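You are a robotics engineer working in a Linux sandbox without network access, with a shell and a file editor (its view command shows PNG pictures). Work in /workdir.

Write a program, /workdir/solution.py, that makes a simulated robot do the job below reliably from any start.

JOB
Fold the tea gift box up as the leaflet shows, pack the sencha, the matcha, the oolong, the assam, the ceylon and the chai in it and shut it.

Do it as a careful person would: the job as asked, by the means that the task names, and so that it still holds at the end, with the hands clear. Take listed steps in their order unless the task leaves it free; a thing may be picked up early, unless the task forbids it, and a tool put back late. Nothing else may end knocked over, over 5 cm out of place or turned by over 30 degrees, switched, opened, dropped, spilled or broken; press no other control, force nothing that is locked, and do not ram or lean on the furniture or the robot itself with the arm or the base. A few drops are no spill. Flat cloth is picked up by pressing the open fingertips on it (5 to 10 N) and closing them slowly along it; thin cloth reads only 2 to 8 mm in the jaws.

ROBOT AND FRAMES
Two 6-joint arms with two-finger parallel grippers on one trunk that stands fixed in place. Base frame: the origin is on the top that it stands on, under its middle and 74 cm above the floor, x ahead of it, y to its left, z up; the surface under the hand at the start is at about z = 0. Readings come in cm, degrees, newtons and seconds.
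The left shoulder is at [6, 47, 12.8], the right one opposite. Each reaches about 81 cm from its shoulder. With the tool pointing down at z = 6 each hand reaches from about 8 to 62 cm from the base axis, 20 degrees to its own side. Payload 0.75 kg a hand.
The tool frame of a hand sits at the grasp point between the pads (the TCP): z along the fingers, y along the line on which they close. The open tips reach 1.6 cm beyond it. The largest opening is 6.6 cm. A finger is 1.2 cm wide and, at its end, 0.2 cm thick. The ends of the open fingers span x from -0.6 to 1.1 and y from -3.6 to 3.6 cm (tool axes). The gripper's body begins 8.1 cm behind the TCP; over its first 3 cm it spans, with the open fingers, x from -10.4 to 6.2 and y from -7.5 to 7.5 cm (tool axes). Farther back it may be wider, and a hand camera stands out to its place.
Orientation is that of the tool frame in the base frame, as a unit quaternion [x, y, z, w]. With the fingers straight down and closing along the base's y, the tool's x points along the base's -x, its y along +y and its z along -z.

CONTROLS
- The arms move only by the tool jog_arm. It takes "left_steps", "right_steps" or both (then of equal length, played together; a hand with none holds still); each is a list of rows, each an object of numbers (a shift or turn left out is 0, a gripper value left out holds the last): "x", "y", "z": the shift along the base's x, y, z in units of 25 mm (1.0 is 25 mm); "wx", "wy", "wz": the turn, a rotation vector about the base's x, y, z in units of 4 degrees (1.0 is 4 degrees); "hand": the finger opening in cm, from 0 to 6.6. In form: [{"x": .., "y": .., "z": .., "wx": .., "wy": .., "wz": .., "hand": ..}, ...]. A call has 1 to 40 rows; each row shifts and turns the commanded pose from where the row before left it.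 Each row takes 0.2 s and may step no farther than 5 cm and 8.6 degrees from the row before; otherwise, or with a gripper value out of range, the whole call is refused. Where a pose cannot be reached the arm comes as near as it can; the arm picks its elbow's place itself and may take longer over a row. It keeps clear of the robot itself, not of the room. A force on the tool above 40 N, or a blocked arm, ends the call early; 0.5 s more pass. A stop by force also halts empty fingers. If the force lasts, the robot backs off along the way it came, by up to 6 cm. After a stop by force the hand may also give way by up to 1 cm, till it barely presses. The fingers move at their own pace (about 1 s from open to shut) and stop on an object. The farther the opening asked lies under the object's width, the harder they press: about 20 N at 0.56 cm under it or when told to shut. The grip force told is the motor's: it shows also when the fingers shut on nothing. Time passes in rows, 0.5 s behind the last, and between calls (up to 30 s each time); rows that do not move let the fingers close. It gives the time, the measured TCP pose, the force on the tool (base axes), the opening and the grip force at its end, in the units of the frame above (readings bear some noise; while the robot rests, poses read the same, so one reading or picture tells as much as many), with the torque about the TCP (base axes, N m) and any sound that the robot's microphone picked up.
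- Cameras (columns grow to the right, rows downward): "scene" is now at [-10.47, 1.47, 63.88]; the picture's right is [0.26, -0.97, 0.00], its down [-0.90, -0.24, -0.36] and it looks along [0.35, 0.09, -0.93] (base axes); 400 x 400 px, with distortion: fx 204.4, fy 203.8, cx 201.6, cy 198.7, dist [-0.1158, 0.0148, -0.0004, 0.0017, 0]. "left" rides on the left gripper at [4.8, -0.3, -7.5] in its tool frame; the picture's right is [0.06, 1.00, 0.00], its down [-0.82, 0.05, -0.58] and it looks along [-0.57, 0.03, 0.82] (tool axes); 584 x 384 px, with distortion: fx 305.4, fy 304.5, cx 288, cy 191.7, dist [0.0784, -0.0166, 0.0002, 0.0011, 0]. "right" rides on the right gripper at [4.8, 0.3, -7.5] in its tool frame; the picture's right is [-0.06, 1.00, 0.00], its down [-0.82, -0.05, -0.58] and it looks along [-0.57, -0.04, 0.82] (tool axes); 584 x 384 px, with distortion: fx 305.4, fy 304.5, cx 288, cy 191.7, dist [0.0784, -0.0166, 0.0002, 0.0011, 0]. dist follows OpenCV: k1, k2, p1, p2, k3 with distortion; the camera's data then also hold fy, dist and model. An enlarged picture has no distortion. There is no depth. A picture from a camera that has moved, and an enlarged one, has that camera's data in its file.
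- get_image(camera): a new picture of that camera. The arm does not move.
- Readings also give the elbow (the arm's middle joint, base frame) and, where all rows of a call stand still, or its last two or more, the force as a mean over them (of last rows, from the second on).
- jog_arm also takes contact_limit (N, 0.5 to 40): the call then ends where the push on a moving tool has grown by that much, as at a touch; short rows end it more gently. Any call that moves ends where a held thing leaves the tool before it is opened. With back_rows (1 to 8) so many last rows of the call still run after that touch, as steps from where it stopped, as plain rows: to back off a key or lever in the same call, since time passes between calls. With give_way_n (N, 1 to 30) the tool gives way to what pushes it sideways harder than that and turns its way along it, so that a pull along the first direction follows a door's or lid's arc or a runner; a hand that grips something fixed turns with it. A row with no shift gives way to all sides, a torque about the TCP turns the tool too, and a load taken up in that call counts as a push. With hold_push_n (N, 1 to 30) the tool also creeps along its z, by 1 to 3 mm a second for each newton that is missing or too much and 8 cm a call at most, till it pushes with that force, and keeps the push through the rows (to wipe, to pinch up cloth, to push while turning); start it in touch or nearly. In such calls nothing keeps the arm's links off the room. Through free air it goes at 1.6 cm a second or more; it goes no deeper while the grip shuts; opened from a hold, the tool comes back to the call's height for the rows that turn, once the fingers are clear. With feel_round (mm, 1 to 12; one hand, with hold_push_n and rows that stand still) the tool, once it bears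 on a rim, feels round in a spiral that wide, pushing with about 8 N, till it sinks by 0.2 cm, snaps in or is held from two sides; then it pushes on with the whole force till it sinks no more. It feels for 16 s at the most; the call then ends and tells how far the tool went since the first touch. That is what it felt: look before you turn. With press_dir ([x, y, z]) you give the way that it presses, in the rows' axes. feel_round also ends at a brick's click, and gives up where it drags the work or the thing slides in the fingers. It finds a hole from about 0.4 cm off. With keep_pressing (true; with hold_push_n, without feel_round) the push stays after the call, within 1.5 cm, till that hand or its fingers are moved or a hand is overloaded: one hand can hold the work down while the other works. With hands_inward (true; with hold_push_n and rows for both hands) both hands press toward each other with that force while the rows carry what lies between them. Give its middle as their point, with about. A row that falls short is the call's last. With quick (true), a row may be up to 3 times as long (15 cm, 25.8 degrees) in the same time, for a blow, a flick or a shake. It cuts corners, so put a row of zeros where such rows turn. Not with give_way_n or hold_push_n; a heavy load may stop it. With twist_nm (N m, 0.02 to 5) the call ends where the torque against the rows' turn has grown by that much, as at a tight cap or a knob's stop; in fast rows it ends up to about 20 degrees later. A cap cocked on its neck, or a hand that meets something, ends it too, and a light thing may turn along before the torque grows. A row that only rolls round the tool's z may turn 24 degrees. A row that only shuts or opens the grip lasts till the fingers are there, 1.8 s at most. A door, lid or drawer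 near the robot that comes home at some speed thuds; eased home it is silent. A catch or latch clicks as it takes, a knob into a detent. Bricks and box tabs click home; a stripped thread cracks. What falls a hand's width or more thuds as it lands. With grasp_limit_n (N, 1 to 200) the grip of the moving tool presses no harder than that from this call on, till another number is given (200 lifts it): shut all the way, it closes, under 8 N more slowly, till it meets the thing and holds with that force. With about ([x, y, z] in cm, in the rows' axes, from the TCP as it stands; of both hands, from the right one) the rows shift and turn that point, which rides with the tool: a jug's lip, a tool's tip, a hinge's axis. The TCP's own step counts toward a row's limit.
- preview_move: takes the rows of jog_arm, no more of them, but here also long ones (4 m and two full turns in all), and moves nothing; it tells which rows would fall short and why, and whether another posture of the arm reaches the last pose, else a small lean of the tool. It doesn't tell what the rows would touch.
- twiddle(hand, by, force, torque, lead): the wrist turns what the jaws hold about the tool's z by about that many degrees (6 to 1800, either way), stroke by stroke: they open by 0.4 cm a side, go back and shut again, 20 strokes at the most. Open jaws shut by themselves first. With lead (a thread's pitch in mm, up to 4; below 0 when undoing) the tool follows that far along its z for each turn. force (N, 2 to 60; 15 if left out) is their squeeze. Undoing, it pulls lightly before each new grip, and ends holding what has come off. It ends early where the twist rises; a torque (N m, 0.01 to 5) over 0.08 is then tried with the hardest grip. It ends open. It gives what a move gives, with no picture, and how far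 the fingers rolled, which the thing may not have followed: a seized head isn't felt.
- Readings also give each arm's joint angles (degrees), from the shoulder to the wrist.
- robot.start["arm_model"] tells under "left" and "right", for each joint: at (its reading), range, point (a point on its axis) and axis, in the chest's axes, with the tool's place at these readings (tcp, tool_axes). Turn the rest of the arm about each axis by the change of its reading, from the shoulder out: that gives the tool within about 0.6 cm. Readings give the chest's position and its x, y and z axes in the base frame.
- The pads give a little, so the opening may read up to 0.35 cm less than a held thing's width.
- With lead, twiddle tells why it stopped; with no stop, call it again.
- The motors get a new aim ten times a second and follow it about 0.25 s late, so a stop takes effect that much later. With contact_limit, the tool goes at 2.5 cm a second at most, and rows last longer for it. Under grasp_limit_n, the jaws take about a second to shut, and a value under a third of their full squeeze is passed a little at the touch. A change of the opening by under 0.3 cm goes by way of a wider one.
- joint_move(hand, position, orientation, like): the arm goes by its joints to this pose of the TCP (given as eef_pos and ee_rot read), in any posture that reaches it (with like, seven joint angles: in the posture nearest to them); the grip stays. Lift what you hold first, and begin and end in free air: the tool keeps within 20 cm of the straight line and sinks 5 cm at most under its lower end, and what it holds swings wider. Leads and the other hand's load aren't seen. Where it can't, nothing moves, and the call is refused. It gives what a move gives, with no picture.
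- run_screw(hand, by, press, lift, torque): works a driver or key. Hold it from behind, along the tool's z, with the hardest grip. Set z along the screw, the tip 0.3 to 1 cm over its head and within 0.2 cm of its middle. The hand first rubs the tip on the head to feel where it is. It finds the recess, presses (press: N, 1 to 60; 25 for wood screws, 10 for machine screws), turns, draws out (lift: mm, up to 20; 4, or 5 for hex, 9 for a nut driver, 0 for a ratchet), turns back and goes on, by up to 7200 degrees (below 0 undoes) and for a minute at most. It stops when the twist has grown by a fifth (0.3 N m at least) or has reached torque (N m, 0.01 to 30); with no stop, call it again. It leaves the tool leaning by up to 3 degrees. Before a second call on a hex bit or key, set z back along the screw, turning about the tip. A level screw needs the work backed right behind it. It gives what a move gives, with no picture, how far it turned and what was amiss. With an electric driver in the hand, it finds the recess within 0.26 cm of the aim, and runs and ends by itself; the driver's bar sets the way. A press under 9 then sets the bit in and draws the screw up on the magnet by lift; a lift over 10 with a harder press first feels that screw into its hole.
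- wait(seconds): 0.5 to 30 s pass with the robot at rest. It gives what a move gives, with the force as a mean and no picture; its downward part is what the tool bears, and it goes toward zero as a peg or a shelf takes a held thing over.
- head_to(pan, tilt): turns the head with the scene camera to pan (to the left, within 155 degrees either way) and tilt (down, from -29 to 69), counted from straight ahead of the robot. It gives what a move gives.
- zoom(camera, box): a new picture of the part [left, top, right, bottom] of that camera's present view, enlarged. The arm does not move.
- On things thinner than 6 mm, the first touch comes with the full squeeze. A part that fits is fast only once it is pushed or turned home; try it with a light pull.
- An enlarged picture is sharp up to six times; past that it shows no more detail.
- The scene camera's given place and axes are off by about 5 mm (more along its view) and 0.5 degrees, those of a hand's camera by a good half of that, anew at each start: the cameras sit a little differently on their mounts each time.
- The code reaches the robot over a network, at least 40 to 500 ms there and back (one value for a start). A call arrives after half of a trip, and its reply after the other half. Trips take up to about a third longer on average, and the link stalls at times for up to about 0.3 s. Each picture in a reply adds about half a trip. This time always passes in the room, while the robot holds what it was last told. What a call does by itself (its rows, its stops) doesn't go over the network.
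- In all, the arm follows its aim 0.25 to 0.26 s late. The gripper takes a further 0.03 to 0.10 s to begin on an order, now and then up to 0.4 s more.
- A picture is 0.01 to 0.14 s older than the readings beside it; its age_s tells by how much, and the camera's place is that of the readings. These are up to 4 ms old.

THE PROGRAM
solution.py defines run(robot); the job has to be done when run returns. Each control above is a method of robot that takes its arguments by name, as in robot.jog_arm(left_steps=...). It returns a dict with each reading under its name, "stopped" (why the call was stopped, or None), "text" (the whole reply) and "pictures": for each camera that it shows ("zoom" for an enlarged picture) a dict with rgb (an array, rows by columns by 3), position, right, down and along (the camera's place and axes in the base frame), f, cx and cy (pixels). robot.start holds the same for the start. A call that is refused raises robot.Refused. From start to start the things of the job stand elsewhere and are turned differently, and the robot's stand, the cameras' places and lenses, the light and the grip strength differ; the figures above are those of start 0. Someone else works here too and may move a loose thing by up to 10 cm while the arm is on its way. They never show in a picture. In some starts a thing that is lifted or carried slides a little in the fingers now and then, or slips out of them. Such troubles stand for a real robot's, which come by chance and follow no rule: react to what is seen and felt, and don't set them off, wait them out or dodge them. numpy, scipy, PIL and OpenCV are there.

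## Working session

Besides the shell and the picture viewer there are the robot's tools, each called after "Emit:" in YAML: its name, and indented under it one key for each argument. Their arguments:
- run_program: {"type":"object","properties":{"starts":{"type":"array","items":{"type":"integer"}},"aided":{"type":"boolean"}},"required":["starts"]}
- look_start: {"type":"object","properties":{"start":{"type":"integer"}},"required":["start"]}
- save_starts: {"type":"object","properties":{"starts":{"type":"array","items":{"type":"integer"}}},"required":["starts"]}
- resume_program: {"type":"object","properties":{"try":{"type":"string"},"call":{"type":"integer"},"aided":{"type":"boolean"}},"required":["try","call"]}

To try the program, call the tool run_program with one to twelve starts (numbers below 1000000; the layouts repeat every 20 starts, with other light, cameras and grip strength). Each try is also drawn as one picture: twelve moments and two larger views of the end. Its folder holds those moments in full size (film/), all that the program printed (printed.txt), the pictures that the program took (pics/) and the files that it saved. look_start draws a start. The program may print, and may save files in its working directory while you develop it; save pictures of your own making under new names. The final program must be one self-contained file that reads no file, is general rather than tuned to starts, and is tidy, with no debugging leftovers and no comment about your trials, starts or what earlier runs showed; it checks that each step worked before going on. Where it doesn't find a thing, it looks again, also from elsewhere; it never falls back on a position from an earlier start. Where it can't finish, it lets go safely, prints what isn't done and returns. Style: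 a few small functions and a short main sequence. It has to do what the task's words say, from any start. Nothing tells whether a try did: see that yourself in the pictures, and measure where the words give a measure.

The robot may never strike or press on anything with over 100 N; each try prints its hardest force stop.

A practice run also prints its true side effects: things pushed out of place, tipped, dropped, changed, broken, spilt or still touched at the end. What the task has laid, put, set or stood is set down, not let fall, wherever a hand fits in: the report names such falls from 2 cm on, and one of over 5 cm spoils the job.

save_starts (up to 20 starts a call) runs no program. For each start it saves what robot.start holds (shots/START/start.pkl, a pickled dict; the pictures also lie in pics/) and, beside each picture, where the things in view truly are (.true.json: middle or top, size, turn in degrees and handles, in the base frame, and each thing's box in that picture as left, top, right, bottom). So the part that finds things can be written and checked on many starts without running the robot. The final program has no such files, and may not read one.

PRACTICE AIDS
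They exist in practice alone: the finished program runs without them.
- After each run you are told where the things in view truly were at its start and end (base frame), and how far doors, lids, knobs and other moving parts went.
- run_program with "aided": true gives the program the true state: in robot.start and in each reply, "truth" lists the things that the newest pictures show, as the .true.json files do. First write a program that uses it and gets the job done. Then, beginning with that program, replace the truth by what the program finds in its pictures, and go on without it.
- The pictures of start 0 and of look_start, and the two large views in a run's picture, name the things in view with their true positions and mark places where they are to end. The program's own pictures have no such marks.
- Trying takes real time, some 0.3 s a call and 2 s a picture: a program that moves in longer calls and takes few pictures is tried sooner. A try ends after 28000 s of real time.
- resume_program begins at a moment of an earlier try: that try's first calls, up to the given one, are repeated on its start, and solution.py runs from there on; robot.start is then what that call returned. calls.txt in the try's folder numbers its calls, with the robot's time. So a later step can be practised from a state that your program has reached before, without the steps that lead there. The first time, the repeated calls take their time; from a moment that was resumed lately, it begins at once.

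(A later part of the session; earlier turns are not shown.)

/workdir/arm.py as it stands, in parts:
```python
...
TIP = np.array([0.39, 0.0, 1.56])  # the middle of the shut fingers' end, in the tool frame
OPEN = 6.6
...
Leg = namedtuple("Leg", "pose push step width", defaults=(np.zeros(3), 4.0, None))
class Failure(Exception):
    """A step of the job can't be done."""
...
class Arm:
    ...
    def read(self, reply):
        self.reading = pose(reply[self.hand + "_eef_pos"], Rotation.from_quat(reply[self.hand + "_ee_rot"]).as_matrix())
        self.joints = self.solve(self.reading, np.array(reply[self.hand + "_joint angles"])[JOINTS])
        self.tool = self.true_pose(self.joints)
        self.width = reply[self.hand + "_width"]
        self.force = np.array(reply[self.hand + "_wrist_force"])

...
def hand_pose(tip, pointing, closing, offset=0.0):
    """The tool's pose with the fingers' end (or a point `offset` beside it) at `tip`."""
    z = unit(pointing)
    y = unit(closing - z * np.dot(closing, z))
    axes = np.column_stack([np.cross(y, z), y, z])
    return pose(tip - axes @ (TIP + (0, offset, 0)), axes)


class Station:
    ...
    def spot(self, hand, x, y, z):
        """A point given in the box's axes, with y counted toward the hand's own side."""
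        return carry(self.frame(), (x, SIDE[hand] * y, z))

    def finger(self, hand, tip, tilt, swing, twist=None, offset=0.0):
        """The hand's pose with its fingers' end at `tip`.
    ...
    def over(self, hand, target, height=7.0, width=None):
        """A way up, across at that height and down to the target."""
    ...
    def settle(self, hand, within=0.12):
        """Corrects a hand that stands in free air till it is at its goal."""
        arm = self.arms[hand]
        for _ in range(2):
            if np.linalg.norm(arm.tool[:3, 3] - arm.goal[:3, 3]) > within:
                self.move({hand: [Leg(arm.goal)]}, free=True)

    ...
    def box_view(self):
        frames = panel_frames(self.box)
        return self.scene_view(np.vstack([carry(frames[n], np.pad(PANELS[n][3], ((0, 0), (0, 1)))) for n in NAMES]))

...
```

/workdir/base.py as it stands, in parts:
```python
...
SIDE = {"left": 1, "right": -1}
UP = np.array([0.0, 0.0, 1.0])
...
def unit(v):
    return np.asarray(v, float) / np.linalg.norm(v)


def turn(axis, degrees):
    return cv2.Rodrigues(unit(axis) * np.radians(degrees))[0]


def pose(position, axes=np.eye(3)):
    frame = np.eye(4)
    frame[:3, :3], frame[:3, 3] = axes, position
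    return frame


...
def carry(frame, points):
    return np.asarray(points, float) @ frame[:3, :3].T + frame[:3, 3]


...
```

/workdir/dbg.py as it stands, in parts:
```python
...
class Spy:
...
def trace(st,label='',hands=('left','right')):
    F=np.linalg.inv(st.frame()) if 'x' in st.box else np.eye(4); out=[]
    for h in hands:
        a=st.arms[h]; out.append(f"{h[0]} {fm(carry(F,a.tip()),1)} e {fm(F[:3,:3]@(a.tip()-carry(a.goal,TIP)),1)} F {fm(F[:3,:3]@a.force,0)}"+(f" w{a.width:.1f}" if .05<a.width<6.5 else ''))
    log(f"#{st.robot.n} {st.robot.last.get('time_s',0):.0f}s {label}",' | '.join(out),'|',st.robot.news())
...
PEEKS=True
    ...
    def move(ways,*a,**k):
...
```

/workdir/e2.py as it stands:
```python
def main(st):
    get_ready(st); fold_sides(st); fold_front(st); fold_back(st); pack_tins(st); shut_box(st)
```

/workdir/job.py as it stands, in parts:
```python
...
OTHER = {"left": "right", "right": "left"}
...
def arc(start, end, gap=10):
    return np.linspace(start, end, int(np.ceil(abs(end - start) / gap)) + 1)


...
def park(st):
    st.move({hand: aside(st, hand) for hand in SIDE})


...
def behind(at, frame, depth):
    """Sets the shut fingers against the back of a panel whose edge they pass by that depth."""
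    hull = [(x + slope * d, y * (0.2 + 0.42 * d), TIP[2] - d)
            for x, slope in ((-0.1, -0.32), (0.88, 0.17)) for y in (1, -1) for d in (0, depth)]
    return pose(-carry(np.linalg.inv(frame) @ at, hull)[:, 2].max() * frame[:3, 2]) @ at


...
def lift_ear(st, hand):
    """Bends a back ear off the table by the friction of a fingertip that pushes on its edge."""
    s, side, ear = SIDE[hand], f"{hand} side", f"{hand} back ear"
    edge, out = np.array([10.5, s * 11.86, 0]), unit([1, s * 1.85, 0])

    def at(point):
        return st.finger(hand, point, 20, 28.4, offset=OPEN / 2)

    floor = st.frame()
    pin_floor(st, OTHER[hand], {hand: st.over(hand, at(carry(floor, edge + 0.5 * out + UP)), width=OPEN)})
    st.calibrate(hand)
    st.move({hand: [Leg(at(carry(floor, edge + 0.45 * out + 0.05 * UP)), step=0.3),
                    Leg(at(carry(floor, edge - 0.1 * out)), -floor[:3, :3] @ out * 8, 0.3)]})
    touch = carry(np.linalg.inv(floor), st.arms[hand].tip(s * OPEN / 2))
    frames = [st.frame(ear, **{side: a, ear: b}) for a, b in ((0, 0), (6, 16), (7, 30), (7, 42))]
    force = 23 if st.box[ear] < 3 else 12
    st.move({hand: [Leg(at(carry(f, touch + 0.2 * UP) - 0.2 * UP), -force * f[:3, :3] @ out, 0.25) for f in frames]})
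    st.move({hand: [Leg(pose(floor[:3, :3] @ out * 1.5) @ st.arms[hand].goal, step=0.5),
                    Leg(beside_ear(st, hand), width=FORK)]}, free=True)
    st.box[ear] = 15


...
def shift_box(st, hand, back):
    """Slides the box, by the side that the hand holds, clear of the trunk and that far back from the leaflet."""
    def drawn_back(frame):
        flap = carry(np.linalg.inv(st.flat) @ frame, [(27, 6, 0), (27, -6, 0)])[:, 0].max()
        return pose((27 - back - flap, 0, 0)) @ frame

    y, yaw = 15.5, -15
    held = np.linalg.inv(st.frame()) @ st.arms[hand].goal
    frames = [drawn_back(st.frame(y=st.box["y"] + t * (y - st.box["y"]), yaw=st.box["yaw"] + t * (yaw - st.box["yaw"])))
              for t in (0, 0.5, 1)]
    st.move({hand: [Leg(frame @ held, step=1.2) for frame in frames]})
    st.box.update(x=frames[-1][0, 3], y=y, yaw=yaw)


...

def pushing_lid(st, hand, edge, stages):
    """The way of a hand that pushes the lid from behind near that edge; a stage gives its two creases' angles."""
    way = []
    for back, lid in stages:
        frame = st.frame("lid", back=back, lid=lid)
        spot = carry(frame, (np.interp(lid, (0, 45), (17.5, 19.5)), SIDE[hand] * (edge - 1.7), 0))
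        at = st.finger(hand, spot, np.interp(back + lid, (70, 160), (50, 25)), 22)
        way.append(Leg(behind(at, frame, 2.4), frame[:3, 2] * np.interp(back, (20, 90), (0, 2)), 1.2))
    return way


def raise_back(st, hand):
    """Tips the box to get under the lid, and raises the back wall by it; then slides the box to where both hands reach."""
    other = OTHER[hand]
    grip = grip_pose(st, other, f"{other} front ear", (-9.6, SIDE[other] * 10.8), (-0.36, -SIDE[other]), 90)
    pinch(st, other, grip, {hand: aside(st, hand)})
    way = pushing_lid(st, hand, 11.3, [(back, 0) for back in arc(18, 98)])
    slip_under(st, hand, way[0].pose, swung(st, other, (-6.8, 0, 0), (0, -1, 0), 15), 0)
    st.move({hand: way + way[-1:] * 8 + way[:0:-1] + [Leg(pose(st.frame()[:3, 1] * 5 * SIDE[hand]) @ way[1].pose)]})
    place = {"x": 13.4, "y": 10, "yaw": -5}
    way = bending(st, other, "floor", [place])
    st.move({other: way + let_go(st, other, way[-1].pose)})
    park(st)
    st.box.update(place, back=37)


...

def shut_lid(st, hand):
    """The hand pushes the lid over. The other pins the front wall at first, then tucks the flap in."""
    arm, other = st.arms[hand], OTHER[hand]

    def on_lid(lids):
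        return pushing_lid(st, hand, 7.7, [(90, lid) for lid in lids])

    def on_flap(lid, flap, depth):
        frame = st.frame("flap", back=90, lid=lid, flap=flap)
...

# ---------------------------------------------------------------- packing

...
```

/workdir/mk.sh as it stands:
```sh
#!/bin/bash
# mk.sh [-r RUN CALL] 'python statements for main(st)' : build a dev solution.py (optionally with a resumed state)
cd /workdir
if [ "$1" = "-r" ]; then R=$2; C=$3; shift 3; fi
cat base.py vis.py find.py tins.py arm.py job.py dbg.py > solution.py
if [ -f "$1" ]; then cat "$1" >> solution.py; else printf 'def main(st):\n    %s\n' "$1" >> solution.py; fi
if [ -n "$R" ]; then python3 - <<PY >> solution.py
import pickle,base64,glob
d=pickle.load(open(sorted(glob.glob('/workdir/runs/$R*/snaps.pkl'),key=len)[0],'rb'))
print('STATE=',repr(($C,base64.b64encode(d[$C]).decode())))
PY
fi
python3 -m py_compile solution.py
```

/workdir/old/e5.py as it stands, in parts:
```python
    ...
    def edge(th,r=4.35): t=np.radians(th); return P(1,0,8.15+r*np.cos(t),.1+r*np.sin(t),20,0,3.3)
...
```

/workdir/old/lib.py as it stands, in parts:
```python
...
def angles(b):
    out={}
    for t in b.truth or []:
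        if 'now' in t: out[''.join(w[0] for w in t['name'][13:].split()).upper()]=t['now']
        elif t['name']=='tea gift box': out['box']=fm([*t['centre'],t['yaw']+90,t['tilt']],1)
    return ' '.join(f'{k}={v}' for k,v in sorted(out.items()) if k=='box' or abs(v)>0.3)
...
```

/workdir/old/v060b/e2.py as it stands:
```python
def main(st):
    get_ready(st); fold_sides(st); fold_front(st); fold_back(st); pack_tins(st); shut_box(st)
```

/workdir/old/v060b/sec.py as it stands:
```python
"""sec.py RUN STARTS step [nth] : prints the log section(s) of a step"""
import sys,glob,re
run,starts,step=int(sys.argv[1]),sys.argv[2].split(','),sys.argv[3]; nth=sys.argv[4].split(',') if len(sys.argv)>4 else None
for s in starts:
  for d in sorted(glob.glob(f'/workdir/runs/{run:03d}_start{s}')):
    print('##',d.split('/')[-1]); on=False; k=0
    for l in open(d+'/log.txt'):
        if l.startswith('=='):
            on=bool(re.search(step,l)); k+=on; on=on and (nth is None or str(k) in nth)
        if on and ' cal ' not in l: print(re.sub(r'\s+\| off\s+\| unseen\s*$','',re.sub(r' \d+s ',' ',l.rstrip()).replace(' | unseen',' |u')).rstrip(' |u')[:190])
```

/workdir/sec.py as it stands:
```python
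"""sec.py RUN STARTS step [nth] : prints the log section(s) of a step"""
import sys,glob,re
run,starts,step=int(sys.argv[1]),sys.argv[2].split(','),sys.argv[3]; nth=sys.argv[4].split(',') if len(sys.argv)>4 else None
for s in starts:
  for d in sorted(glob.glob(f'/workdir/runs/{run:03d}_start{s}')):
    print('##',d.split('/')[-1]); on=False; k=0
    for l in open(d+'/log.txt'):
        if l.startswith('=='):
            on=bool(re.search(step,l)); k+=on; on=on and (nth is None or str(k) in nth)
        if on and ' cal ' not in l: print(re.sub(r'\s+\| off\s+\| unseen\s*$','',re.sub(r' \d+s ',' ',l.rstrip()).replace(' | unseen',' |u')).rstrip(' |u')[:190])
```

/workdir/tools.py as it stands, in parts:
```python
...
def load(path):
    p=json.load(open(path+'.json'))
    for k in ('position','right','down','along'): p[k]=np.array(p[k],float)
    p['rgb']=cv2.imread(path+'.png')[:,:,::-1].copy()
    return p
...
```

View /tmp/m0.png

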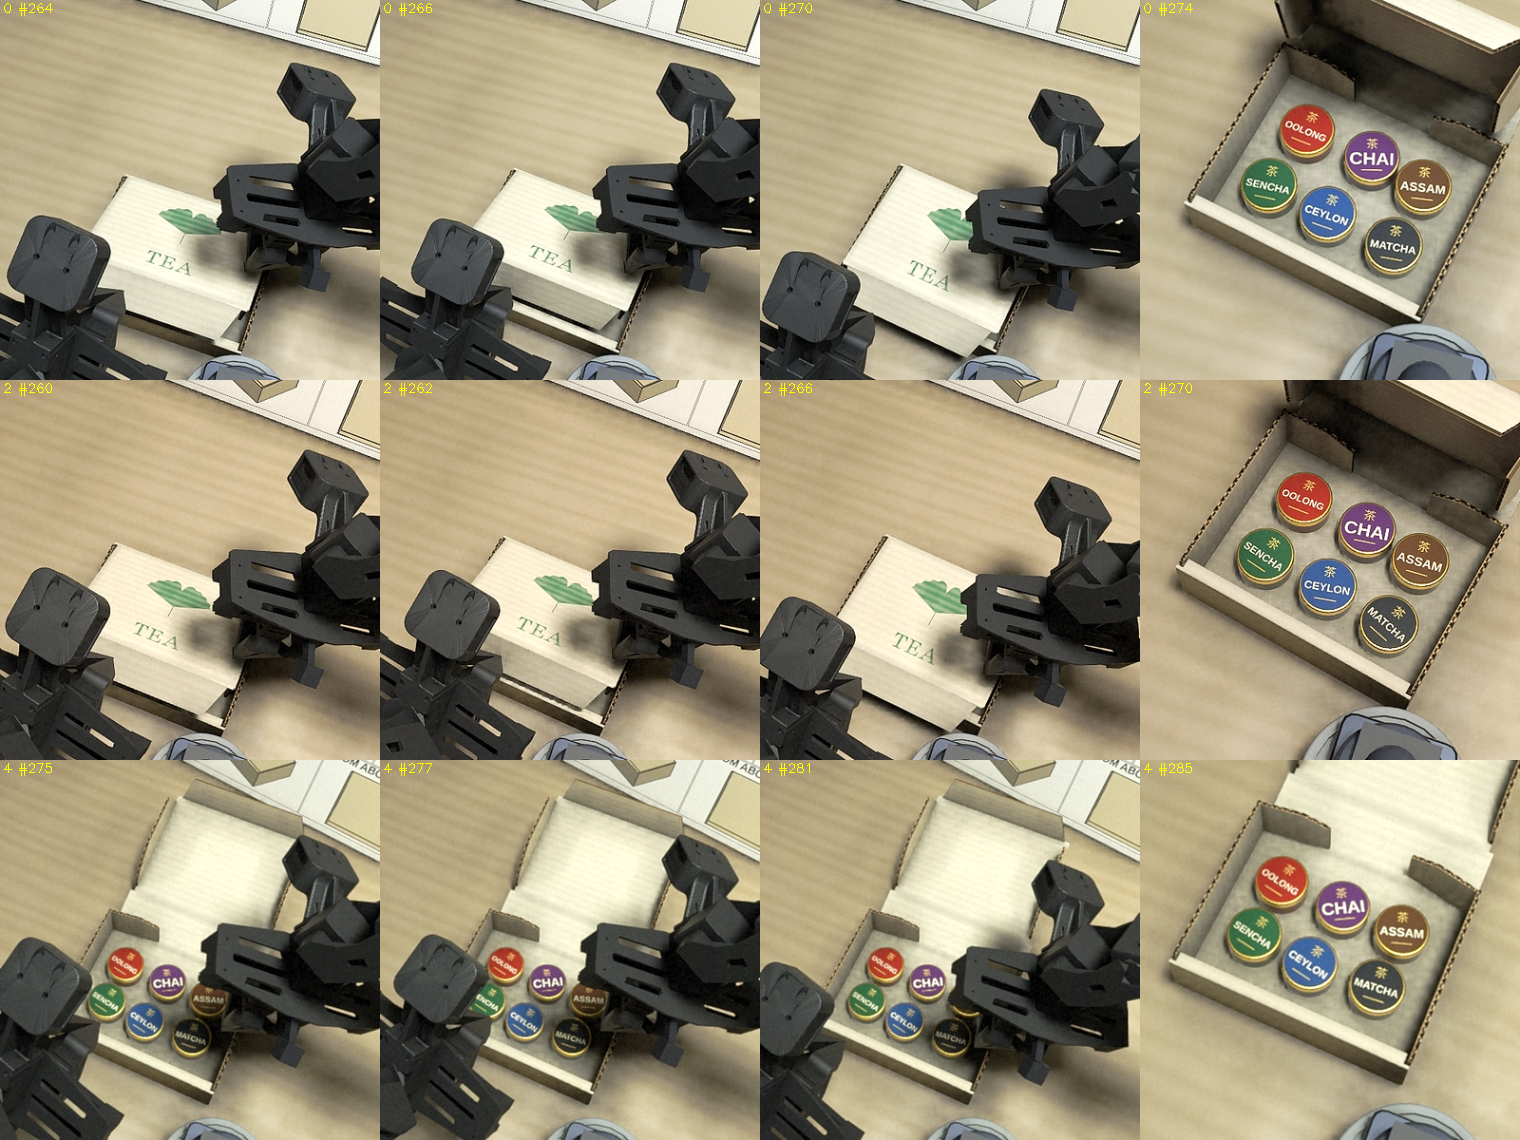

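```bash
cd /workdir && head -24 runs/063_start15/log.txt | cut -c1-200; python3 sec.py 63 13 'sweep' 1; python3 sec.py 63 4,17,6 'shut_lid' 1 | grep -A6 "##"; python3 sec.py 63 9 'front_ear' 1; grep -h -B1 "== shut" runs/063_start{4,17}/log.txt | cut -c1-200 | head -12;  python3 sec.py 63 4 'tin' 1,2,3
```

```text
#1 3s  l -2.7,18.1,14.4 e 0.3,0.1,0.4 F 2,-4,2 | r -3.0,-17.7,14.4 e 0.0,0.3,0.4 F -2,-5,-1 | x=16.7 y=6.9 yaw=9
#3 5s  l -6.0,10.9,10.3 e -0.0,-0.1,0.3 F 1,4,-0 | r -5.9,-11.1,10.2 e 0.1,-0.1,0.2 F -1,-6,-0 | 
#4 cal left (331, 329) shift -0.3,-1.1,0.3,-2.4,4.0,5.9 stray -0.0,0.0,-0.0,-0.1,0.0,0.0
#5 cal right (322, 321) shift -0.3,1.0,0.2,3.9,0.2,-1.8 stray -0.0,0.0,-0.1,0.2,-0.1,-0.0
#6 10s  l -4.0,11.0,6.1 e 0.0,0.0,0.1 F -1,0,2 | r -3.8,-11.0,6.1 e 0.2,-0.0,0.1 F -3,-5,-2 | 
#7 cal left (314, 313) shift -0.1,-0.0,0.0,-0.1,-0.1,-0.3 stray -0.0,-0.0,0.0,-0.1,-0.0,-0.1
#8 cal right (256, 284) shift -0.1,-0.0,0.1,-0.0,-0.1,0.2 stray -0.0,-0.0,0.0,0.0,-0.1,0.1
#9 15s  l -2.9,10.9,5.3 e 0.1,-0.1,0.3 F 1,-5,-2 | r -3.0,-11.2,4.7 e -0.0,-0.2,-0.3 F 5,5,-1 | 
#10 cal left (286, 286) shift 0.0,0.1,0.0,-0.1,0.2,0.1 stray -0.0,0.0,0.0,-0.1,0.2,0.0
#11 cal right (283, 282) shift 0.0,-0.1,-0.0,-0.1,-0.2,-0.2 stray -0.0,-0.0,-0.0,0.0,-0.0,-0.0
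== wedge_side left #11
== lift_ear left #11
#12 21s  r 3.4,-2.6,0.4 e -0.1,-0.0,0.1 F -2,-4,23 | l 9.2,9.8,1.9 e -0.0,0.2,-0.2 F 0,-1,3 | 
#13 22s  r 3.4,-2.6,0.4 e -0.1,-0.0,0.1 F -0,-3,27 | 
#14 cal left (115, 117) shift -0.2,0.1,0.0,-0.0,0.2,0.0 stray -0.1,0.0,-0.0,-0.0,0.2,-0.0
  STOP stopped in row 6 (left hand): the force on the tool passed its limit at 40 N (the readings are from after the stop); the commanded pose is now the mea
#15 25s  l 9.1,9.3,1.3 e 0.0,0.0,0.0 F -1,-3,1 | 
!! lift_ear left: a move was stopped
== back_off left #15
#16 27s  l 10.6,11.7,8.2 e 0.3,0.1,-0.1 F 1,-1,-4 | 
#17 29s  r 5.3,-5.1,7.1 e 0.2,0.1,-0.1 F -0,1,-3 w3.2 | y=5.8 yaw=11
#18 32s  l 11.0,26.0,12.2 e 0.0,-0.1,0.2 F 3,-4,0 | r 1.8,-31.1,12.6 e 0.0,0.1,0.6 F 6,4,-0 w3.2 | 
#21 look (471, 496)  | off  | unseen 
== lift_ear left #21
## 063_start13
== sweep_back_ear right #110
#111  l -0.3,3.1,0.4 e -0.3,0.1,0.1 F -2,2,25 | r 7.5,-11.5,5.7 e 0.2,-0.1,0.1 F 1,-0,2
#112  r 7.5,-11.5,5.6 e 0.2,-0.1,0.0 F -0,-1,2
#113  r 7.4,-11.5,5.6 e 0.1,-0.1,-0.0 F -0,-0,2
#114  r 5.6,-5.5,6.4 e 0.8,-0.4,-0.7 F 1,3,-4 | x=15.3 yaw=-16 RBE=65
#115  l 3.8,20.9,12.0 e -0.1,0.3,0.0 F 1,-0,-5 | r 18.9,-35.6,12.7 e 0.1,-0.2,0.7 F 3,5,0 | y=15.8
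#116 look (248, 328)  | off y=-0.2 |u RBE=96
## 063_start4
== shut_lid right #265
#266  l -5.7,4.0,6.0 e 0.3,0.5,-0.3 F 0,3,1 | r 18.1,-9.7,1.4 e 0.3,0.3,0.3 F 2,1,3
#267  l -5.8,3.8,6.0 e 0.2,0.3,-0.3 F 1,3,0
#268  l -6.0,3.6,6.1 e -0.0,0.1,-0.2 F 2,4,-0
#269  l -6.5,3.5,4.8 e -0.5,0.0,-0.4 F 1,2,6
#270  r -0.6,-6.0,9.6 e -0.4,0.0,0.1 F -1,-6,-0 | x=13.7 y=10.4 yaw=-2
--
## 063_start17
== shut_lid right #253
#254  l -6.0,3.7,6.5 e 0.0,0.2,0.1 F 0,3,2 | r 17.9,-10.0,1.7 e 0.1,0.0,0.6 F 2,1,3
#255  l -6.0,3.5,6.4 e -0.0,0.0,0.1 F -0,-2,1
#256  l -6.0,3.7,5.1 e 0.0,0.2,-0.1 F -0,-2,10
#257  r -0.4,-5.9,9.5 e -0.2,0.1,0.1 F -1,-6,-1 | x=11.2 y=12.9 yaw=-3 rim=85
#258  l -6.6,2.5,10.8 e 0.3,0.0,0.3 F 1,5,1
--
## 063_start6
== shut_lid right #257
#258  l -5.9,3.8,6.3 e 0.1,0.3,-0.0 F 1,4,2 | r 17.8,-9.8,1.6 e -0.0,0.2,0.5 F 0,1,2
#259  l -5.9,3.7,6.2 e 0.1,0.2,-0.1 F 1,1,1
#260  l -5.9,3.6,6.2 e 0.1,0.1,-0.1 F -0,1,0
#261  l -6.2,3.6,4.9 e -0.2,0.1,-0.2 F -0,-1,6
#262  r 0.0,-5.9,9.7 e 0.2,0.1,0.2 F 0,-5,0 | x=12.2 yaw=1 lid=56
## 063_start9
== fold_front_ear right #60
#61  l 13.9,4.0,0.5 e -0.1,-0.0,0.2 F -4,3,24 | yaw=-14
#62 look (317, 338)  | off yaw=-1 |u RS=80 RFE=-7
#63  r -8.2,-8.7,7.2 e -0.2,-0.4,-0.3 F 2,-12,-3 w3.2 | front=0
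  TEXT ["right hand out of reach, approached as far as the arm can: row 9 (row 9: the arm would meet the robot's body; short by 0.7 cm and 0.0 degrees)"]
#64  r -9.2,-8.8,3.0 e 0.0,0.0,0.0 F 0,3,3 w3.6
!! fold_front_ear right: a move was stopped
#265 survey  se(-1.9,4.7) ma(-1.7,-4.4) oo(2.4,4.8) as(2.6,-4.3) ce(-2.2,0.4) ch(2.5,0.1)
== shut_lid right #265
--
#285 look BAD (69, 111)  | off x=0.7 yaw=1 lid=90 back=71 | unseen flap=90
== shut_lid right #285
--
#305 look BAD (63, 115)  | off x=0.8 lid=87 flap=15 back=69 | unseen 
== shut_lid right #305
--
#253 survey  se(-2.0,4.5) ma(-2.3,-4.5) oo(2.9,4.5) as(2.1,-4.0) ce(-2.2,0.2) ch(2.2,0.1)
== shut_lid right #253
--
## 063_start4
== pack_tin sencha #168
== pick_tin left #168
#170  l -11.6,19.7,4.0 e 0.3,0.1,0.3 F 1,-0,3 w5.6
  TEXT ["left hand out of reach, approached as far as the arm can: row 2 (row 2: the arm would meet the robot's body; short by 1.0 cm and 0.0 degrees)"]
#172  l -11.6,19.4,2.7 e 0.0,0.0,0.0 F 0,-1,3 w5.6
!! pick_tin left: a move was stopped
== pick_tin left #180
#184  l -11.8,19.6,3.4 e 0.2,0.1,-0.2 F 0,0,3 w5.6
#186  l -12.0,19.5,0.5 e 0.1,0.0,-0.1 F -1,0,3 w5.6
#187  l -12.0,19.5,0.5 e 0.1,0.0,-0.2 F 0,-2,8 w3.6
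```

```bash
cd /workdir && for d in runs/061_* runs/063_*; do echo -n "${d#runs/} "; awk '/== lift_ear/{n++} n==1&&/== (str|back_off)/{exit} n==1' $d/log.txt | grep -v "^==" | sed -E 's/^#[0-9]+ [0-9]+s  r [^|]*\| *//; s/^#[0-9]+ [0-9]+s  //; s/^#[0-9]+ cal left \([0-9, ]*\) shift ([^ ]*).*/cal \1/; s/STOP.*/STOP/' | grep -v "^ *$" | head -5 | cut -c1-60 | tr '\n' ';' | sed 's/ |//g; s/  */ /g'; echo; done; grep -A4 "== lift" runs/063_start15/log.txt | grep -E "STOP" | cut -c1-60; grep -A7 "== lift" runs/063_start15/log.txt | grep -E "s  l 9" | cut -c1-60
```

```text
061_start1 l 9.1,9.6,2.0 e -0.2,0.1,-0.2 F 1,-0,2 ;cal -0.1,-0.1,0.2,0.1,-0.1,0.1;l 8.9,9.1,1.2 e -0.0,0.0,0.1 F 0,13,2 ;l 5.2,7.3,4.1 e -2.6,-1.5,-0.3 F 2,-3,-4 ;l 11.0,13.0,2.9 e -0.0,-0.0,0.2 F -5,1,1 w3.2 ;
061_start10 l 9.2,9.8,1.7 e -0.0,0.3,-0.5 F 1,0,2 ;cal -0.1,0.2,0.0,-0.2,0.1,-0.0;l 9.0,9.1,1.2 e 0.0,0.0,0.1 F -1,13,8 ;l 7.8,8.5,4.2 e 0.0,-0.2,-0.1 F 14,8,5 y=7.8 yaw=1 LBE=32 ;l 11.1,13.0,2.6 e 0.1,-0.0,-0.0 F -5,1,2 w3.2 LBE=11 LS=0;
061_start12 l 9.2,9.6,1.9 e -0.0,0.1,-0.3 F 0,-1,2 yaw=-7;cal -0.1,0.1,-0.0,-0.1,0.5,0.0;l 9.3,9.3,1.2 e 0.3,0.3,0.0 F -4,18,17 ;l 7.7,8.7,4.3 e -0.3,-0.3,-0.2 F 13,8,5 x=16.6 yaw=-6 LBE=;l 11.2,13.2,2.6 e 0.2,0.2,-0.0 F -6,2,2 w3.2 LBE=13 LS=1;
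061_start14 l 9.3,9.6,2.0 e 0.0,0.1,-0.1 F 0,-0,3 ;cal -0.1,0.0,0.0,0.1,0.0,-0.0;l 9.1,9.0,1.2 e 0.1,-0.0,0.1 F -4,15,7 ;l 7.8,8.4,4.5 e -0.0,-0.2,0.1 F 14,8,6 yaw=0 LBE=36 LS=11;l 11.2,13.0,2.7 e 0.2,0.0,0.1 F -5,2,2 w3.2 x=16.7 y=9.7 L;
061_start16 l 9.2,9.6,1.9 e -0.0,-0.0,-0.3 F 1,-0,3 ;cal -0.2,-0.1,0.1,0.2,0.1,-0.0;l 9.1,9.0,1.2 e 0.1,-0.0,0.0 F -3,12,7 ;l 4.6,6.5,3.8 e -3.3,-2.1,-0.5 F 3,-4,-2 x=16.9 y=9.0 LBE=;l 11.0,13.0,2.5 e 0.0,0.0,-0.1 F -4,2,2 w3.2 ;
061_start18 l 9.3,9.7,1.9 e 0.0,0.1,-0.3 F 2,-1,2 ;cal -0.1,-0.1,0.1,0.0,-0.0,-0.0;l 9.0,9.0,1.2 e 0.0,-0.0,0.0 F -2,12,5 ;l 4.5,6.7,3.7 e -3.3,-1.9,-0.6 F 3,-4,-3 x=16.3 LBE=7;l 11.1,13.0,2.7 e 0.1,0.0,0.0 F -4,1,1 w3.2 ;
061_start3 l 9.1,9.7,1.9 e -0.2,0.2,-0.2 F 1,-1,2 ;cal -0.1,0.2,-0.1,-0.0,0.1,0.0;l 8.9,9.2,1.2 e -0.1,0.2,0.0 F -3,9,3 ;l 7.4,8.6,4.1 e -0.4,-0.2,-0.2 F 14,8,6 x=16.4 y=10.2 yaw=;l 11.1,13.0,2.6 e 0.1,-0.0,-0.0 F -5,2,1 w3.2 LBE=12 LS=1;
061_start4 l 9.2,9.8,1.8 e -0.1,0.2,-0.3 F 1,-1,3 ;cal -0.1,-0.0,0.1,0.0,-0.1,0.1;l 9.2,9.6,1.1 e 0.2,0.5,-0.0 F 5,11,13 ;l 7.2,8.9,4.2 e -0.8,-0.4,-0.2 F 13,8,4 x=16.7 y=12.4 yaw=;l 11.1,13.2,2.5 e 0.1,0.2,-0.1 F -6,1,2 w3.2 LBE=14 LS=1;
061_start5 l 9.3,9.7,1.9 e 0.1,0.1,-0.3 F 1,0,3 ;cal -0.1,0.3,-0.0,-0.2,0.3,0.0;l 9.0,9.1,1.2 e 0.0,0.0,0.0 F -2,15,8 ;l 7.8,8.4,4.4 e 0.0,-0.3,0.1 F 14,8,7 y=7.3 LBE=35 LS=11;l 11.0,12.9,2.7 e 0.0,-0.1,0.1 F -5,1,1 w3.2 LBE=12 LS=0;
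061_start6 l 9.1,9.7,1.8 e -0.1,0.1,-0.3 F 0,-1,3 ;cal -0.1,0.1,0.0,0.1,0.0,0.0;l 9.1,9.4,1.2 e 0.1,0.4,0.0 F -3,16,14 ;l 5.0,7.2,4.2 e -2.9,-1.8,-0.2 F 1,-4,1 x=16.5 y=10.3 yaw=;l 11.1,13.1,2.6 e 0.1,0.1,-0.0 F -5,1,1 w3.2 ;
061_start7 l 9.3,9.7,2.0 e 0.0,0.1,-0.2 F 1,-1,3 ;cal -0.1,0.0,0.0,0.1,0.1,0.0;l 9.0,9.1,1.2 e 0.0,0.0,0.1 F -0,16,6 ;l 8.0,8.6,4.4 e 0.2,-0.2,0.0 F 11,11,3 LBE=34 LS=11;l 11.2,12.9,2.8 e 0.2,-0.1,0.2 F -4,2,2 w3.2 LBE=12 LS=1;
061_start8 l 9.2,9.7,1.9 e -0.1,0.1,-0.2 F 0,-0,3 ;cal -0.1,-0.1,0.1,0.2,-0.1,-0.1;l 9.0,9.0,1.2 e 0.1,0.0,0.1 F -0,15,7 ;l 8.1,8.5,4.4 e 0.2,-0.2,-0.0 F 11,11,5 LBE=33 LS=12;l 11.3,12.8,2.8 e 0.3,-0.2,0.2 F -4,3,1 w3.2 LBE=11 LS=0;
063_start0 l 9.2,9.6,1.9 e -0.0,0.0,-0.3 F 1,-1,2 ;cal -0.1,0.0,0.0,-0.1,0.1,-0.0;l 9.0,9.0,1.2 e 0.1,-0.0,0.1 F -1,12,4 ;l 7.8,8.4,4.5 e -0.1,-0.3,0.1 F 13,10,6 x=16.4 y=12.1 yaw=;l 11.2,13.0,2.7 e 0.2,0.0,0.0 F -4,1,2 w3.2 LBE=14 LS=1;
063_start1 l 9.0,9.6,1.9 e -0.3,0.0,-0.3 F 0,-0,2 ;cal -0.2,-0.2,0.2,-0.0,-0.2,0.1;l 8.9,9.1,1.2 e -0.0,0.0,0.0 F -1,14,7 ;l 7.8,8.3,4.4 e -0.0,-0.4,0.1 F 13,8,5 x=16.5 y=8.8 LBE=34;l 11.0,12.9,2.6 e 0.0,-0.1,0.0 F -6,2,0 w3.2 LBE=12 LS=0;
063_start11 l 9.2,9.8,1.9 e -0.1,0.2,-0.2 F -0,-1,2 ;cal -0.1,0.0,0.0,-0.1,-0.0,0.0;l 9.0,9.1,1.2 e -0.0,0.0,0.0 F -2,12,5 ;l 7.7,8.6,4.1 e -0.2,-0.1,-0.2 F 15,9,7 x=17.2 yaw=-7 LBE=;l 11.0,13.1,2.8 e -0.0,0.1,0.1 F -5,3,1 w3.2 LBE=12 LS=0;
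063_start13 l 9.2,9.6,2.0 e -0.1,0.1,-0.1 F -0,-2,2 ;cal -0.1,0.1,0.0,0.0,-0.0,-0.2;l 9.1,9.1,1.2 e 0.1,0.0,0.1 F -3,16,4 ;l 3.9,6.3,3.9 e -4.0,-2.4,-0.5 F 3,-3,-1 x=16.3 yaw=-6 LBE;l 11.1,13.1,2.7 e 0.1,0.1,0.0 F -4,2,1 w3.2 ;
063_start14 l 9.3,9.7,2.1 e 0.0,0.1,-0.0 F 0,-0,3 ;cal -0.1,0.0,0.0,0.1,0.1,-0.0;l 9.0,9.1,1.2 e 0.1,0.0,0.1 F -2,13,8 ;l 7.8,8.4,4.5 e -0.0,-0.2,0.1 F 15,7,7 yaw=0 LBE=35 LS=12;l 11.3,12.9,2.7 e 0.3,-0.1,0.1 F -4,2,2 w3.2 x=16.7 LBE=12;
063_start15 l 9.2,9.8,1.9 e -0.0,0.2,-0.2 F 0,-1,3 ;cal -0.2,0.1,0.0,-0.0,0.2,0.0; STOP;l 9.1,9.3,1.3 e 0.0,0.0,0.0 F -1,-3,1 ;!! lift_ear left: a move was stopped;
063_start17 l 9.2,9.7,1.9 e -0.0,0.1,-0.2 F 0,-1,3 ;cal -0.1,0.1,0.0,-0.0,0.0,-0.1;l 9.0,9.1,1.2 e 0.0,0.0,0.1 F -3,18,8 ;l 7.9,8.6,4.3 e 0.1,-0.2,-0.0 F 11,11,4 LBE=34 LS=10;l 11.1,13.0,2.8 e 0.1,0.0,0.1 F -4,3,1 w3.2 LBE=12 LS=1;
063_start19 l 9.2,9.5,2.0 e -0.1,-0.0,-0.1 F 0,-0,2 ;cal -0.1,-0.0,0.1,0.1,-0.1,0.1;l 9.1,9.0,1.3 e 0.1,-0.0,0.2 F -4,15,10 ;l 7.8,8.4,4.7 e -0.0,-0.3,0.2 F 14,7,7 y=11.8 LBE=38 LS=10;l 11.1,13.1,2.6 e 0.1,0.1,0.0 F -5,1,2 w3.2 LBE=14 LS=0;
063_start2 l 9.1,9.9,1.7 e -0.1,0.3,-0.4 F 1,1,2 ;cal -0.1,0.2,-0.1,0.1,0.2,-0.1;l 9.0,9.1,1.2 e 0.0,0.0,0.0 F -2,14,13 ;l 4.3,6.9,3.9 e -3.5,-1.8,-0.5 F 2,-4,-2 x=16.5 y=5.1 LBE=;l 11.0,13.1,2.5 e -0.0,0.1,-0.1 F -4,2,1 w3.2 ;
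063_start4 l 9.2,9.8,2.1 e -0.1,0.2,-0.1 F 1,-0,3 ;cal -0.1,-0.0,0.1,0.1,-0.1,0.1;l 9.2,9.6,1.1 e 0.2,0.5,-0.0 F 7,10,12 ;l 5.1,7.2,3.8 e -2.8,-2.0,-0.6 F 5,-2,-2 x=16.7 y=12.4 yaw;l 11.1,13.1,2.5 e 0.1,0.1,-0.1 F -6,1,1 w3.2 ;
063_start6 l 9.2,9.8,1.9 e -0.0,0.2,-0.2 F 0,-1,3 ;cal -0.1,0.1,-0.0,0.1,0.1,-0.1;l 9.2,9.4,1.2 e 0.2,0.4,0.1 F -4,15,13 ;l 7.2,8.7,4.3 e -0.7,-0.4,-0.2 F 13,7,4 x=16.5 y=10.3 yaw=;l 11.0,13.1,2.6 e -0.0,0.1,-0.1 F -4,2,0 w3.2 LBE=12 LS=0;
063_start9 l 9.2,9.6,1.9 e -0.1,-0.0,-0.2 F 1,-0,3 ;cal -0.1,0.1,0.0,0.0,0.0,-0.1;l 9.1,9.0,1.2 e 0.1,-0.1,0.1 F -2,18,12 ;l 7.7,8.2,4.6 e -0.2,-0.4,0.2 F 12,7,5 x=16.2 y=7.0 yaw=4 ;l 11.0,13.0,2.8 e 0.0,0.0,0.1 F -5,2,1 w3.2 LBE=12 LS=0;
  STOP stopped in row 6 (left hand): the force on the tool p
  STOP stopped in row 6 (left hand): the force on the tool p
  STOP stopped in row 6 (left hand): the force on the tool p
  STOP stopped in row 6 (left hand): the force on the tool p
  STOP stopped in row 6 (left hand): the force on the tool p
  STOP stopped in row 6 (left hand): the force on the tool p
  STOP stopped in row 6 (left hand): the force on the tool p
  STOP stopped in row 6 (left hand): the force on the tool p
  STOP stopped in row 6 (left hand): the force on the tool p
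#15 25s  l 9.1,9.3,1.3 e 0.0,0.0,0.0 F -1,-3,1 | 
#24 42s  l 9.1,9.0,1.3 e 0.0,0.0,0.0 F 2,-2,3 | 
#33 59s  l 9.3,9.2,1.3 e 0.0,0.0,0.0 F -2,-0,0 | 
#48 86s  l 9.1,9.2,1.3 e 0.0,0.0,0.0 F 0,1,1 | 
#57 104s  l 9.2,9.5,1.2 e 0.0,0.0,0.0 F -1,-0,1 | 
#66 121s  l 9.2,9.2,1.3 e 0.0,0.0,0.0 F -1,-1,3 | 
#81 148s  l 9.2,9.1,1.3 e 0.0,0.0,0.0 F -0,0,2 | y=0.4
#90 166s  l 9.2,9.4,1.3 e 0.0,0.0,0.0 F -0,-1,5 | 
#99 183s  l 9.0,9.5,1.3 e 0.0,0.0,0.0 F -1,-0,2 | 
```

```bash
cd /workdir && python3 - <<'E'
def sub(f,a,b,n=1):
    s=open(f).read(); assert s.count(a)>=1,(f,a); open(f,'w').write(s.replace(a,b) if n==0 else s.replace(a,b,n))
sub('job.py','''    st.move({hand: [Leg(at(carry(floor, edge + 0.45 * out + 0.05 * UP)), step=0.3),
                    Leg(at(carry(floor, edge - 0.1 * out)), -floor[:3, :3] @ out * 8, 0.3)]})
''','''    st.move({hand: [Leg(at(carry(floor, edge + 0.45 * out - 0.1 * UP)), step=0.3)]})
    edge[2] = np.clip(st.arms[hand].tip(s * OPEN / 2)[2], -0.1, 0.3) + 0.05  # a tip pressed on the table would jam
    st.move({hand: [Leg(at(carry(floor, edge + 0.35 * out)), step=0.3),
                    Leg(at(carry(floor, edge - 0.1 * out)), -floor[:3, :3] @ out * 8, 0.3)]})
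''')
sub('job.py','y, yaw = 15.5, -15','y, yaw = 16.2, -15')
sub('job.py','''def pushing_lid(st, hand, edge, stages):
    """The way of a hand that pushes the lid from behind near that edge; a stage gives its two creases' angles."""''','''def pushing_lid(st, hand, spot, stages):
    """The way of a hand that pushes the lid from behind at that spot; a stage gives its two creases' angles."""''')
sub('job.py','''        spot = carry(frame, (np.interp(lid, (0, 45), (17.5, 19.5)), SIDE[hand] * (edge - 1.7), 0))
        at = st.finger(hand, spot, np.interp(back + lid, (70, 160), (50, 25)), 22)
''','''        at = st.finger(hand, carry(frame, (spot[0], SIDE[hand] * spot[1], 0)), np.interp(back + lid, (70, 160), (50, 25)), 22)
''')
sub('job.py','pushing_lid(st, hand, 11.3, [','pushing_lid(st, hand, (17.5, 9.6), [')
s=open('job.py').read()
a=s.index('def shut_lid'); b=s.index('# ---------------------------------------------------------------- packing')
s=s[:a]+'''def astride_lid(st, hand, lid, width=5.9, raised=0, push=(0, 0, 0)):
    """The hand with one fingertip on the lid and the other behind the back wall, or that many degrees above it."""
    s, floor = SIDE[hand], st.frame()
    tip = carry(st.frame("lid", back=90, lid=lid), (np.interp(lid, (58, 90), (15.9, 16.45)), s * 1.5, -0.15))
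    jaws = turn(floor[:3, 1], -raised) @ unit(st.spot(hand, 6.8, 1.5, 3.2) - tip)
    at = hand_pose(tip, np.cross(jaws, -floor[:3, 1]) - 0.4 * s * floor[:3, 1], s * jaws, -s * width / 2)
    return Leg(at, floor[:3, :3] @ push, 0.7, width)


def on_flap(st, hand, lid, flap, depth):
    """The shut fingers against the flap, that far from its crease."""
    frame = st.frame("flap", back=90, lid=lid, flap=flap)
    at = st.finger(hand, carry(frame, (23.4 + depth, SIDE[hand] * 1.0, 0)), 48, -80, 10)
    return Leg(behind(at, frame, 0), step=0.6)


def lid_lag(st, hand, lid):
    """By how many degrees the hand astride the lid leaves it short of that angle."""
    arm = st.arms[hand]
    return -np.degrees((arm.tip() - carry(arm.goal, TIP)) @ st.frame("lid", back=90, lid=lid)[:3, 2] / 5)


def bring_lid_over(st, hand):
    """Pushes the lid over till its wings are in, while the other hand pins the front wall; ends astride it."""
    other = OTHER[hand]
    back, lid = max(st.box["back"] - 8, 12), np.clip(st.box["lid"] - 8, 0, 45)
    stages = [(b, lid) for b in arc(back + 12, 90)] + [(90, angle) for angle in arc(lid, 58)]
    beside, under = (pushing_lid(st, hand, (19.5, y), [(back, lid)])[0] for y in (10, 6.7))
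    pin = st.finger(other, st.spot(other, -6.1, 3.5, 5.13), 42, -80, 10)
    st.move({other: st.over(other, pose(1.2 * UP) @ pin, width=0), hand: st.over(hand, beside.pose, width=0)}, free=True)
    st.settle(hand, 0.25)
    st.settle(other)
    st.move({other: [Leg(pin, step=0.6), Leg(pin, -12 * UP)]})
    st.move({hand: [under] + pushing_lid(st, hand, (19.5, 6), stages)})
    if PEEKS: st.box_view(); trace(st, 'over')
    st.move({hand: [astride_lid(st, hand, 58, width, 22) for width in np.linspace(0, 5.9, 9)] + [astride_lid(st, hand, 62)]})
    if PEEKS: st.box_view(); trace(st, f'astride {lid_lag(st, hand, 62):.0f}')
    if abs(lid_lag(st, hand, 62)) > 14:
        raise Failure("the lid catches on a wall")


def shut_lid(st, hand):
    """One hand lowers the lid and backs the box, while the other tucks the flap in."""
    other, flap = OTHER[hand], st.box["flap"]
    bring_lid_over(st, hand)
    lag, pin = lid_lag(st, hand, 62), st.arms[other].goal
    st.move({other: [Leg(pose(-6 * pin[:3, 2]) @ pin, step=1.5), on_flap(st, other, 62, flap - 35, 2.9)]}, free=True)
    st.settle(other, 0.2)
    st.move({hand: [astride_lid(st, hand, 62 + lag, push=(-1, 0, 0))]})
    if PEEKS: st.box_view(); trace(st, 'before flap')
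    st.move({other: [on_flap(st, other, 62, flap - 15, 2.9), on_flap(st, other, 62, 135, 2.3)]})
    if PEEKS: st.box_view(); trace(st, 'flap pushed')
    lids = arc(62, 77, 3)
    st.move({other: [on_flap(st, other, lid, 135, np.interp(lid, (62, 77), (2.3, 1.8))) for lid in lids],
             hand: [astride_lid(st, hand, lid + lag, push=(-1, 0, 0)) for lid in lids]})
    st.move({other: [on_flap(st, other, 77, 105, 1.6)], hand: [astride_lid(st, hand, 82 + lag, push=(-1, 0, 0))]})
    st.move({other: [Leg(pose(-4 * pin[:3, 2]) @ st.arms[other].goal, step=1)], hand: [astride_lid(st, hand, 82 + lag)]})
    if PEEKS: st.box_view(); trace(st, 'tucked')
    st.move({hand: [astride_lid(st, hand, 90 + lag)] + [astride_lid(st, hand, 90 + lag, push=(0, 0, -6))] * 12})
    st.move({hand: [astride_lid(st, hand, 84, raised=14), Leg(pose(4 * UP) @ st.arms[hand].goal, step=1)]})
    park(st)
    st.box.update(back=90, lid=90, flap=90)


'''+s[b:]
open('job.py','w').write(s)
E
./mk.sh e2.py && python3 fake.py 15 4 9; sed -n '250,256p' runs/063_start0/calls.txt | cut -c1-120; python3 -c "
import pickle; print([k for k in pickle.load(open('runs/063_start0/snaps.pkl','rb')) if k>245])"
```

```text
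start 15
  straighten_ear:817 left jump -30.7;
  pinch:705<fold_front_ear:875 right pole 3.0;
  pinch:705<fold_flap:1014 left limit 7.9; left leaflet 1.2;
  fold_over:747<fold_flap:1019 hands 1.6;
  fold_over:747<fold_wing:1033 hands 1.6;
  fold_over:747<fold_wing:1033 hands 1.6;
  set_tin_down:1188 right jump -25.0;
  park:638<survey:1111 right jump -25.9;
  bring_lid_over:1067<shut_lid:1082 left jump -25.7;
  park:638<shut_lid:1098 left jump -22.3;
time 604 []
start 4
  pinch:705<fold_flap:1014 left limit 7.9;
  fold_over:747<fold_flap:1019 hands 1.6;
  fold_over:747<fold_wing:1033 hands 1.6;
  fold_over:747<fold_wing:1033 hands 1.6;
  pick_tin:1177 right pole 3.2;
  set_tin_down:1188 right jump -23.5;
  park:638<survey:1111 right jump -25.7;
  bring_lid_over:1067<shut_lid:1082 left jump -25.7; right leaflet -0.7;
  bring_lid_over:1070<shut_lid:1082 right leaflet -0.7;
  bring_lid_over:1071<shut_lid:1082 right leaflet -0.6;
  park:638<shut_lid:1098 left jump -22.3;
time 605 []
start 9
  straighten_ear:817 left jump -24.7;
  pinch:705<fold_front_ear:875 right pole 3.3;
  pinch:705<fold_flap:1014 left limit 7.9;
  fold_over:747<fold_flap:1019 hands 1.6;
  fold_over:747<fold_wing:1033 hands 1.6;
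  fold_over:747<fold_wing:1033 hands 1.6;
  pick_tin:1177 right pole 3.2;
  set_tin_down:1188 right jump -22.1;
  park:638<survey:1111 right jump -25.6;
  bring_lid_over:1067<shut_lid:1082 left jump -25.7;
  bring_lid_over:1071<shut_lid:1082 right leaflet 1.3;
  park:638<shut_lid:1098 left jump -22.3;
time 604 []
250 597.9 s jog_arm
251 600.0 s jog_arm
252 603.3 s jog_arm
253 603.7 s zoom
254 604.9 s zoom
255 608.6 s jog_arm
256 609.7 s jog_arm
[246, 247, 248, 249, 250, 251, 252, 253, 255, 256, 257, 258, 259, 260, 261, 262, 263, 265, 267, 268, 269, 271, 272, 273, 274]
```

```bash
cd /workdir && python3 - <<'E'
def sub(f,a,b,n=1):
    s=open(f).read(); assert s.count(a)>=1,(f,a); open(f,'w').write(s.replace(a,b) if n==0 else s.replace(a,b,n))
sub('job.py','''def pushing_lid(st, hand, spot, stages):
    """The way of a hand that pushes the lid from behind at that spot;''','''def pushing_lid(st, hand, y, stages):
    """The way of a hand that pushes the lid from behind, that far from its middle;''')
sub('job.py','''        at = st.finger(hand, carry(frame, (spot[0], SIDE[hand] * spot[1], 0)), np.interp(back + lid, (70, 160), (50, 25)), 22)
''','''        spot = carry(frame, (np.interp(lid, (0, 45), (17.5, 19.5)), SIDE[hand] * y, 0))
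        at = st.finger(hand, spot, np.interp(back + lid, (70, 160), (50, 25)), 22)
''')
sub('job.py','(17.5, 9.6), [','9.6, [')
sub('job.py','(19.5, y), [(back, lid)])[0] for y in (10, 6.7)','y, [(back, lid)])[0] for y in (10, 6.8)')
sub('job.py','(19.5, 6), stages','6, stages')
E
./mk.sh e2.py && python3 fake.py 4 | grep -E "lid|time"; ./mk.sh -r 063_start0 253 'shut_lid(st,"right"); st.box_view(); trace(st,"end"); st.robot.wait(seconds=5); st.box_view(); trace(st,"end")'
```

```text
  bring_lid_over:1068<shut_lid:1083 left jump -25.7; right leaflet 0.6;
  bring_lid_over:1071<shut_lid:1083 right leaflet 0.6;
  bring_lid_over:1072<shut_lid:1083 right leaflet 0.7;
  park:638<shut_lid:1099 left jump -22.3;
time 604 []
```

Emit:
resume_program:
  try: "063_start0"
  call: 253
  aided: true

```text
start 0: the program ran to its end; ended at 615 s after 7 calls; force stops 1, the hardest at 40 N; side effects: tea box front is still touched; picture: runs/064_start0/film.png
truly, at the start (base frame, cm): tea gift box middle [16.6, 12.4, 0.2], turned -92.0 degrees; sencha middle [3.8, 29.4, 1.0], turned -82.0 degrees; tea gift box inside top [16.7, 12.4, 0.3], turned -92.0 degrees; matcha middle [5.5, -12.2, 1.0], turned -81.0 degrees; oolong middle [11.9, 30.7, 1.0], turned -87.0 degrees; assam middle [12.4, -15.6, 1.0], turned -68.0 degrees; ceylon middle [22.6, 30.3, 1.0], turned -87.0 degrees; chai middle [21.3, -9.7, 1.0], turned -67.0 degrees; tea gift box left back ear middle [25.7, 22.5, 0.2], turned to 0.0 degrees (shut 90.0, open 0.0); tea gift box left lid wing middle [34.4, 21.2, 0.2], turned to 0.0 degrees (shut 90.0, open 0.0); orange t-shirt middle [41.0, 52.3, 2.2], its own corners (two of the hem, then the upper outer ends) [[38.7, 57.3, 0.3], [41.6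, 51.9, 0.2], [34.8, 49.1, 0.1], [52.5, 56.7, 0.2]], the middle of its top edge [44.5, 47.8, 0.2], 22% lying open; tea gift box left side middle [16.9, 22.8, 0.2], turned to -0.0 degrees (shut 90.0, open 0.0); tea gift box back wall middle [25.5, 12.1, 0.2], turned to 0.0 degrees (shut 90.0, open 0.0); tea gift box lid middle [33.9, 11.8, 0.2], turned to 0.0 degrees (shut 90.0, open 0.0); tea gift box left front ear middle [7.7, 23.0, 0.2], turned to -0.0 degrees (shut 90.0, open 0.0); tea gift box lid flap middle [41.8, 11.6, 0.2], turned to -0.1 degrees (shut 90.0, open 0.0)
truly, at the end (base frame, cm): tea gift box middle [12.6, 8.5, 0.2], turned -93.0 degrees; sencha middle [10.7, 13.5, 1.3], turned -79.0 degrees; tea gift box inside top [12.8, 8.5, 0.3], turned -93.0 degrees; matcha middle [10.2, 4.3, 1.3], turned -76.0 degrees; oolong middle [15.2, 12.8, 1.3], turned -89.0 degrees; assam middle [14.6, 4.0, 1.3], turned -73.0 degrees; ceylon middle [10.4, 9.1, 1.3], turned -86.0 degrees; chai middle [15.2, 8.0, 1.3], turned -67.0 degrees; tea gift box wall top middle [6.3, 8.8, 4.7], turned to 87.3 degrees (shut 90.0, open 0.0); tea gift box right lid wing middle [28.9, 0.2, 4.8], turned to 97.8 degrees (shut 90.0, open 0.0); tea gift box front wall middle [6.0, 8.9, 2.4], turned to 89.4 degrees (shut 90.0, open 0.0); tea gift box inner wall middle [6.7, 8.8, 2.5], turned to 91.8 degrees (shut 90.0, open 0.0); tea gift box left side middle [13.1, 16.7, 2.4], turned to 89.0 degrees (shut 90.0, open 0.0); tea gift box lid middle [29.5, 7.7, 3.2], turned to -0.4 degrees (shut 90.0, open 0.0); tea gift box lid flap middle [35.4, 7.4, 6.7], turned to 73.5 degrees (shut 90.0, open 0.0); tea gift box right back ear middle [18.9, 2.5, 2.4], turned to 85.5 degrees (shut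 90.0, open 0.0)
truly, parts that move: tea gift box left back ear turns from 90 (shut) to 0 (open) degrees: 0 at the start, -38.4 to 94.5 on the way, 90.7 at the end; tea gift box left lid wing turns from 90 (shut) to 0 (open) degrees: 0 at the start, 0 to 172 on the way, 98.1 at the end; tea gift box left side turns from 90 (shut) to 0 (open) degrees: -0 at the start, -0 to 149.2 on the way, 89 at the end; tea gift box back wall turns from 90 (shut) to 0 (open) degrees: 0 at the start, -2.7 to 38 on the way, 16.7 at the end; tea gift box lid turns from 90 (shut) to 0 (open) degrees: 0 at the start, -1.1 to 8.3 on the way, -0.4 at the end; tea gift box left front ear turns from 90 (shut) to 0 (open) degrees: -0 at the start, -38.5 to 115.1 on the way, 89.6 at the end; tea gift box lid flap turns from 90 (shut) to 0 (open) degrees: -0.1 at the start, -0.1 to 130.5 on the way, 73.5 at the end; tea gift box right side turns from 90 (shut) to 0 (open) degrees: -0 at the start, -0 to 143.3 on the way, 89 at the end
```

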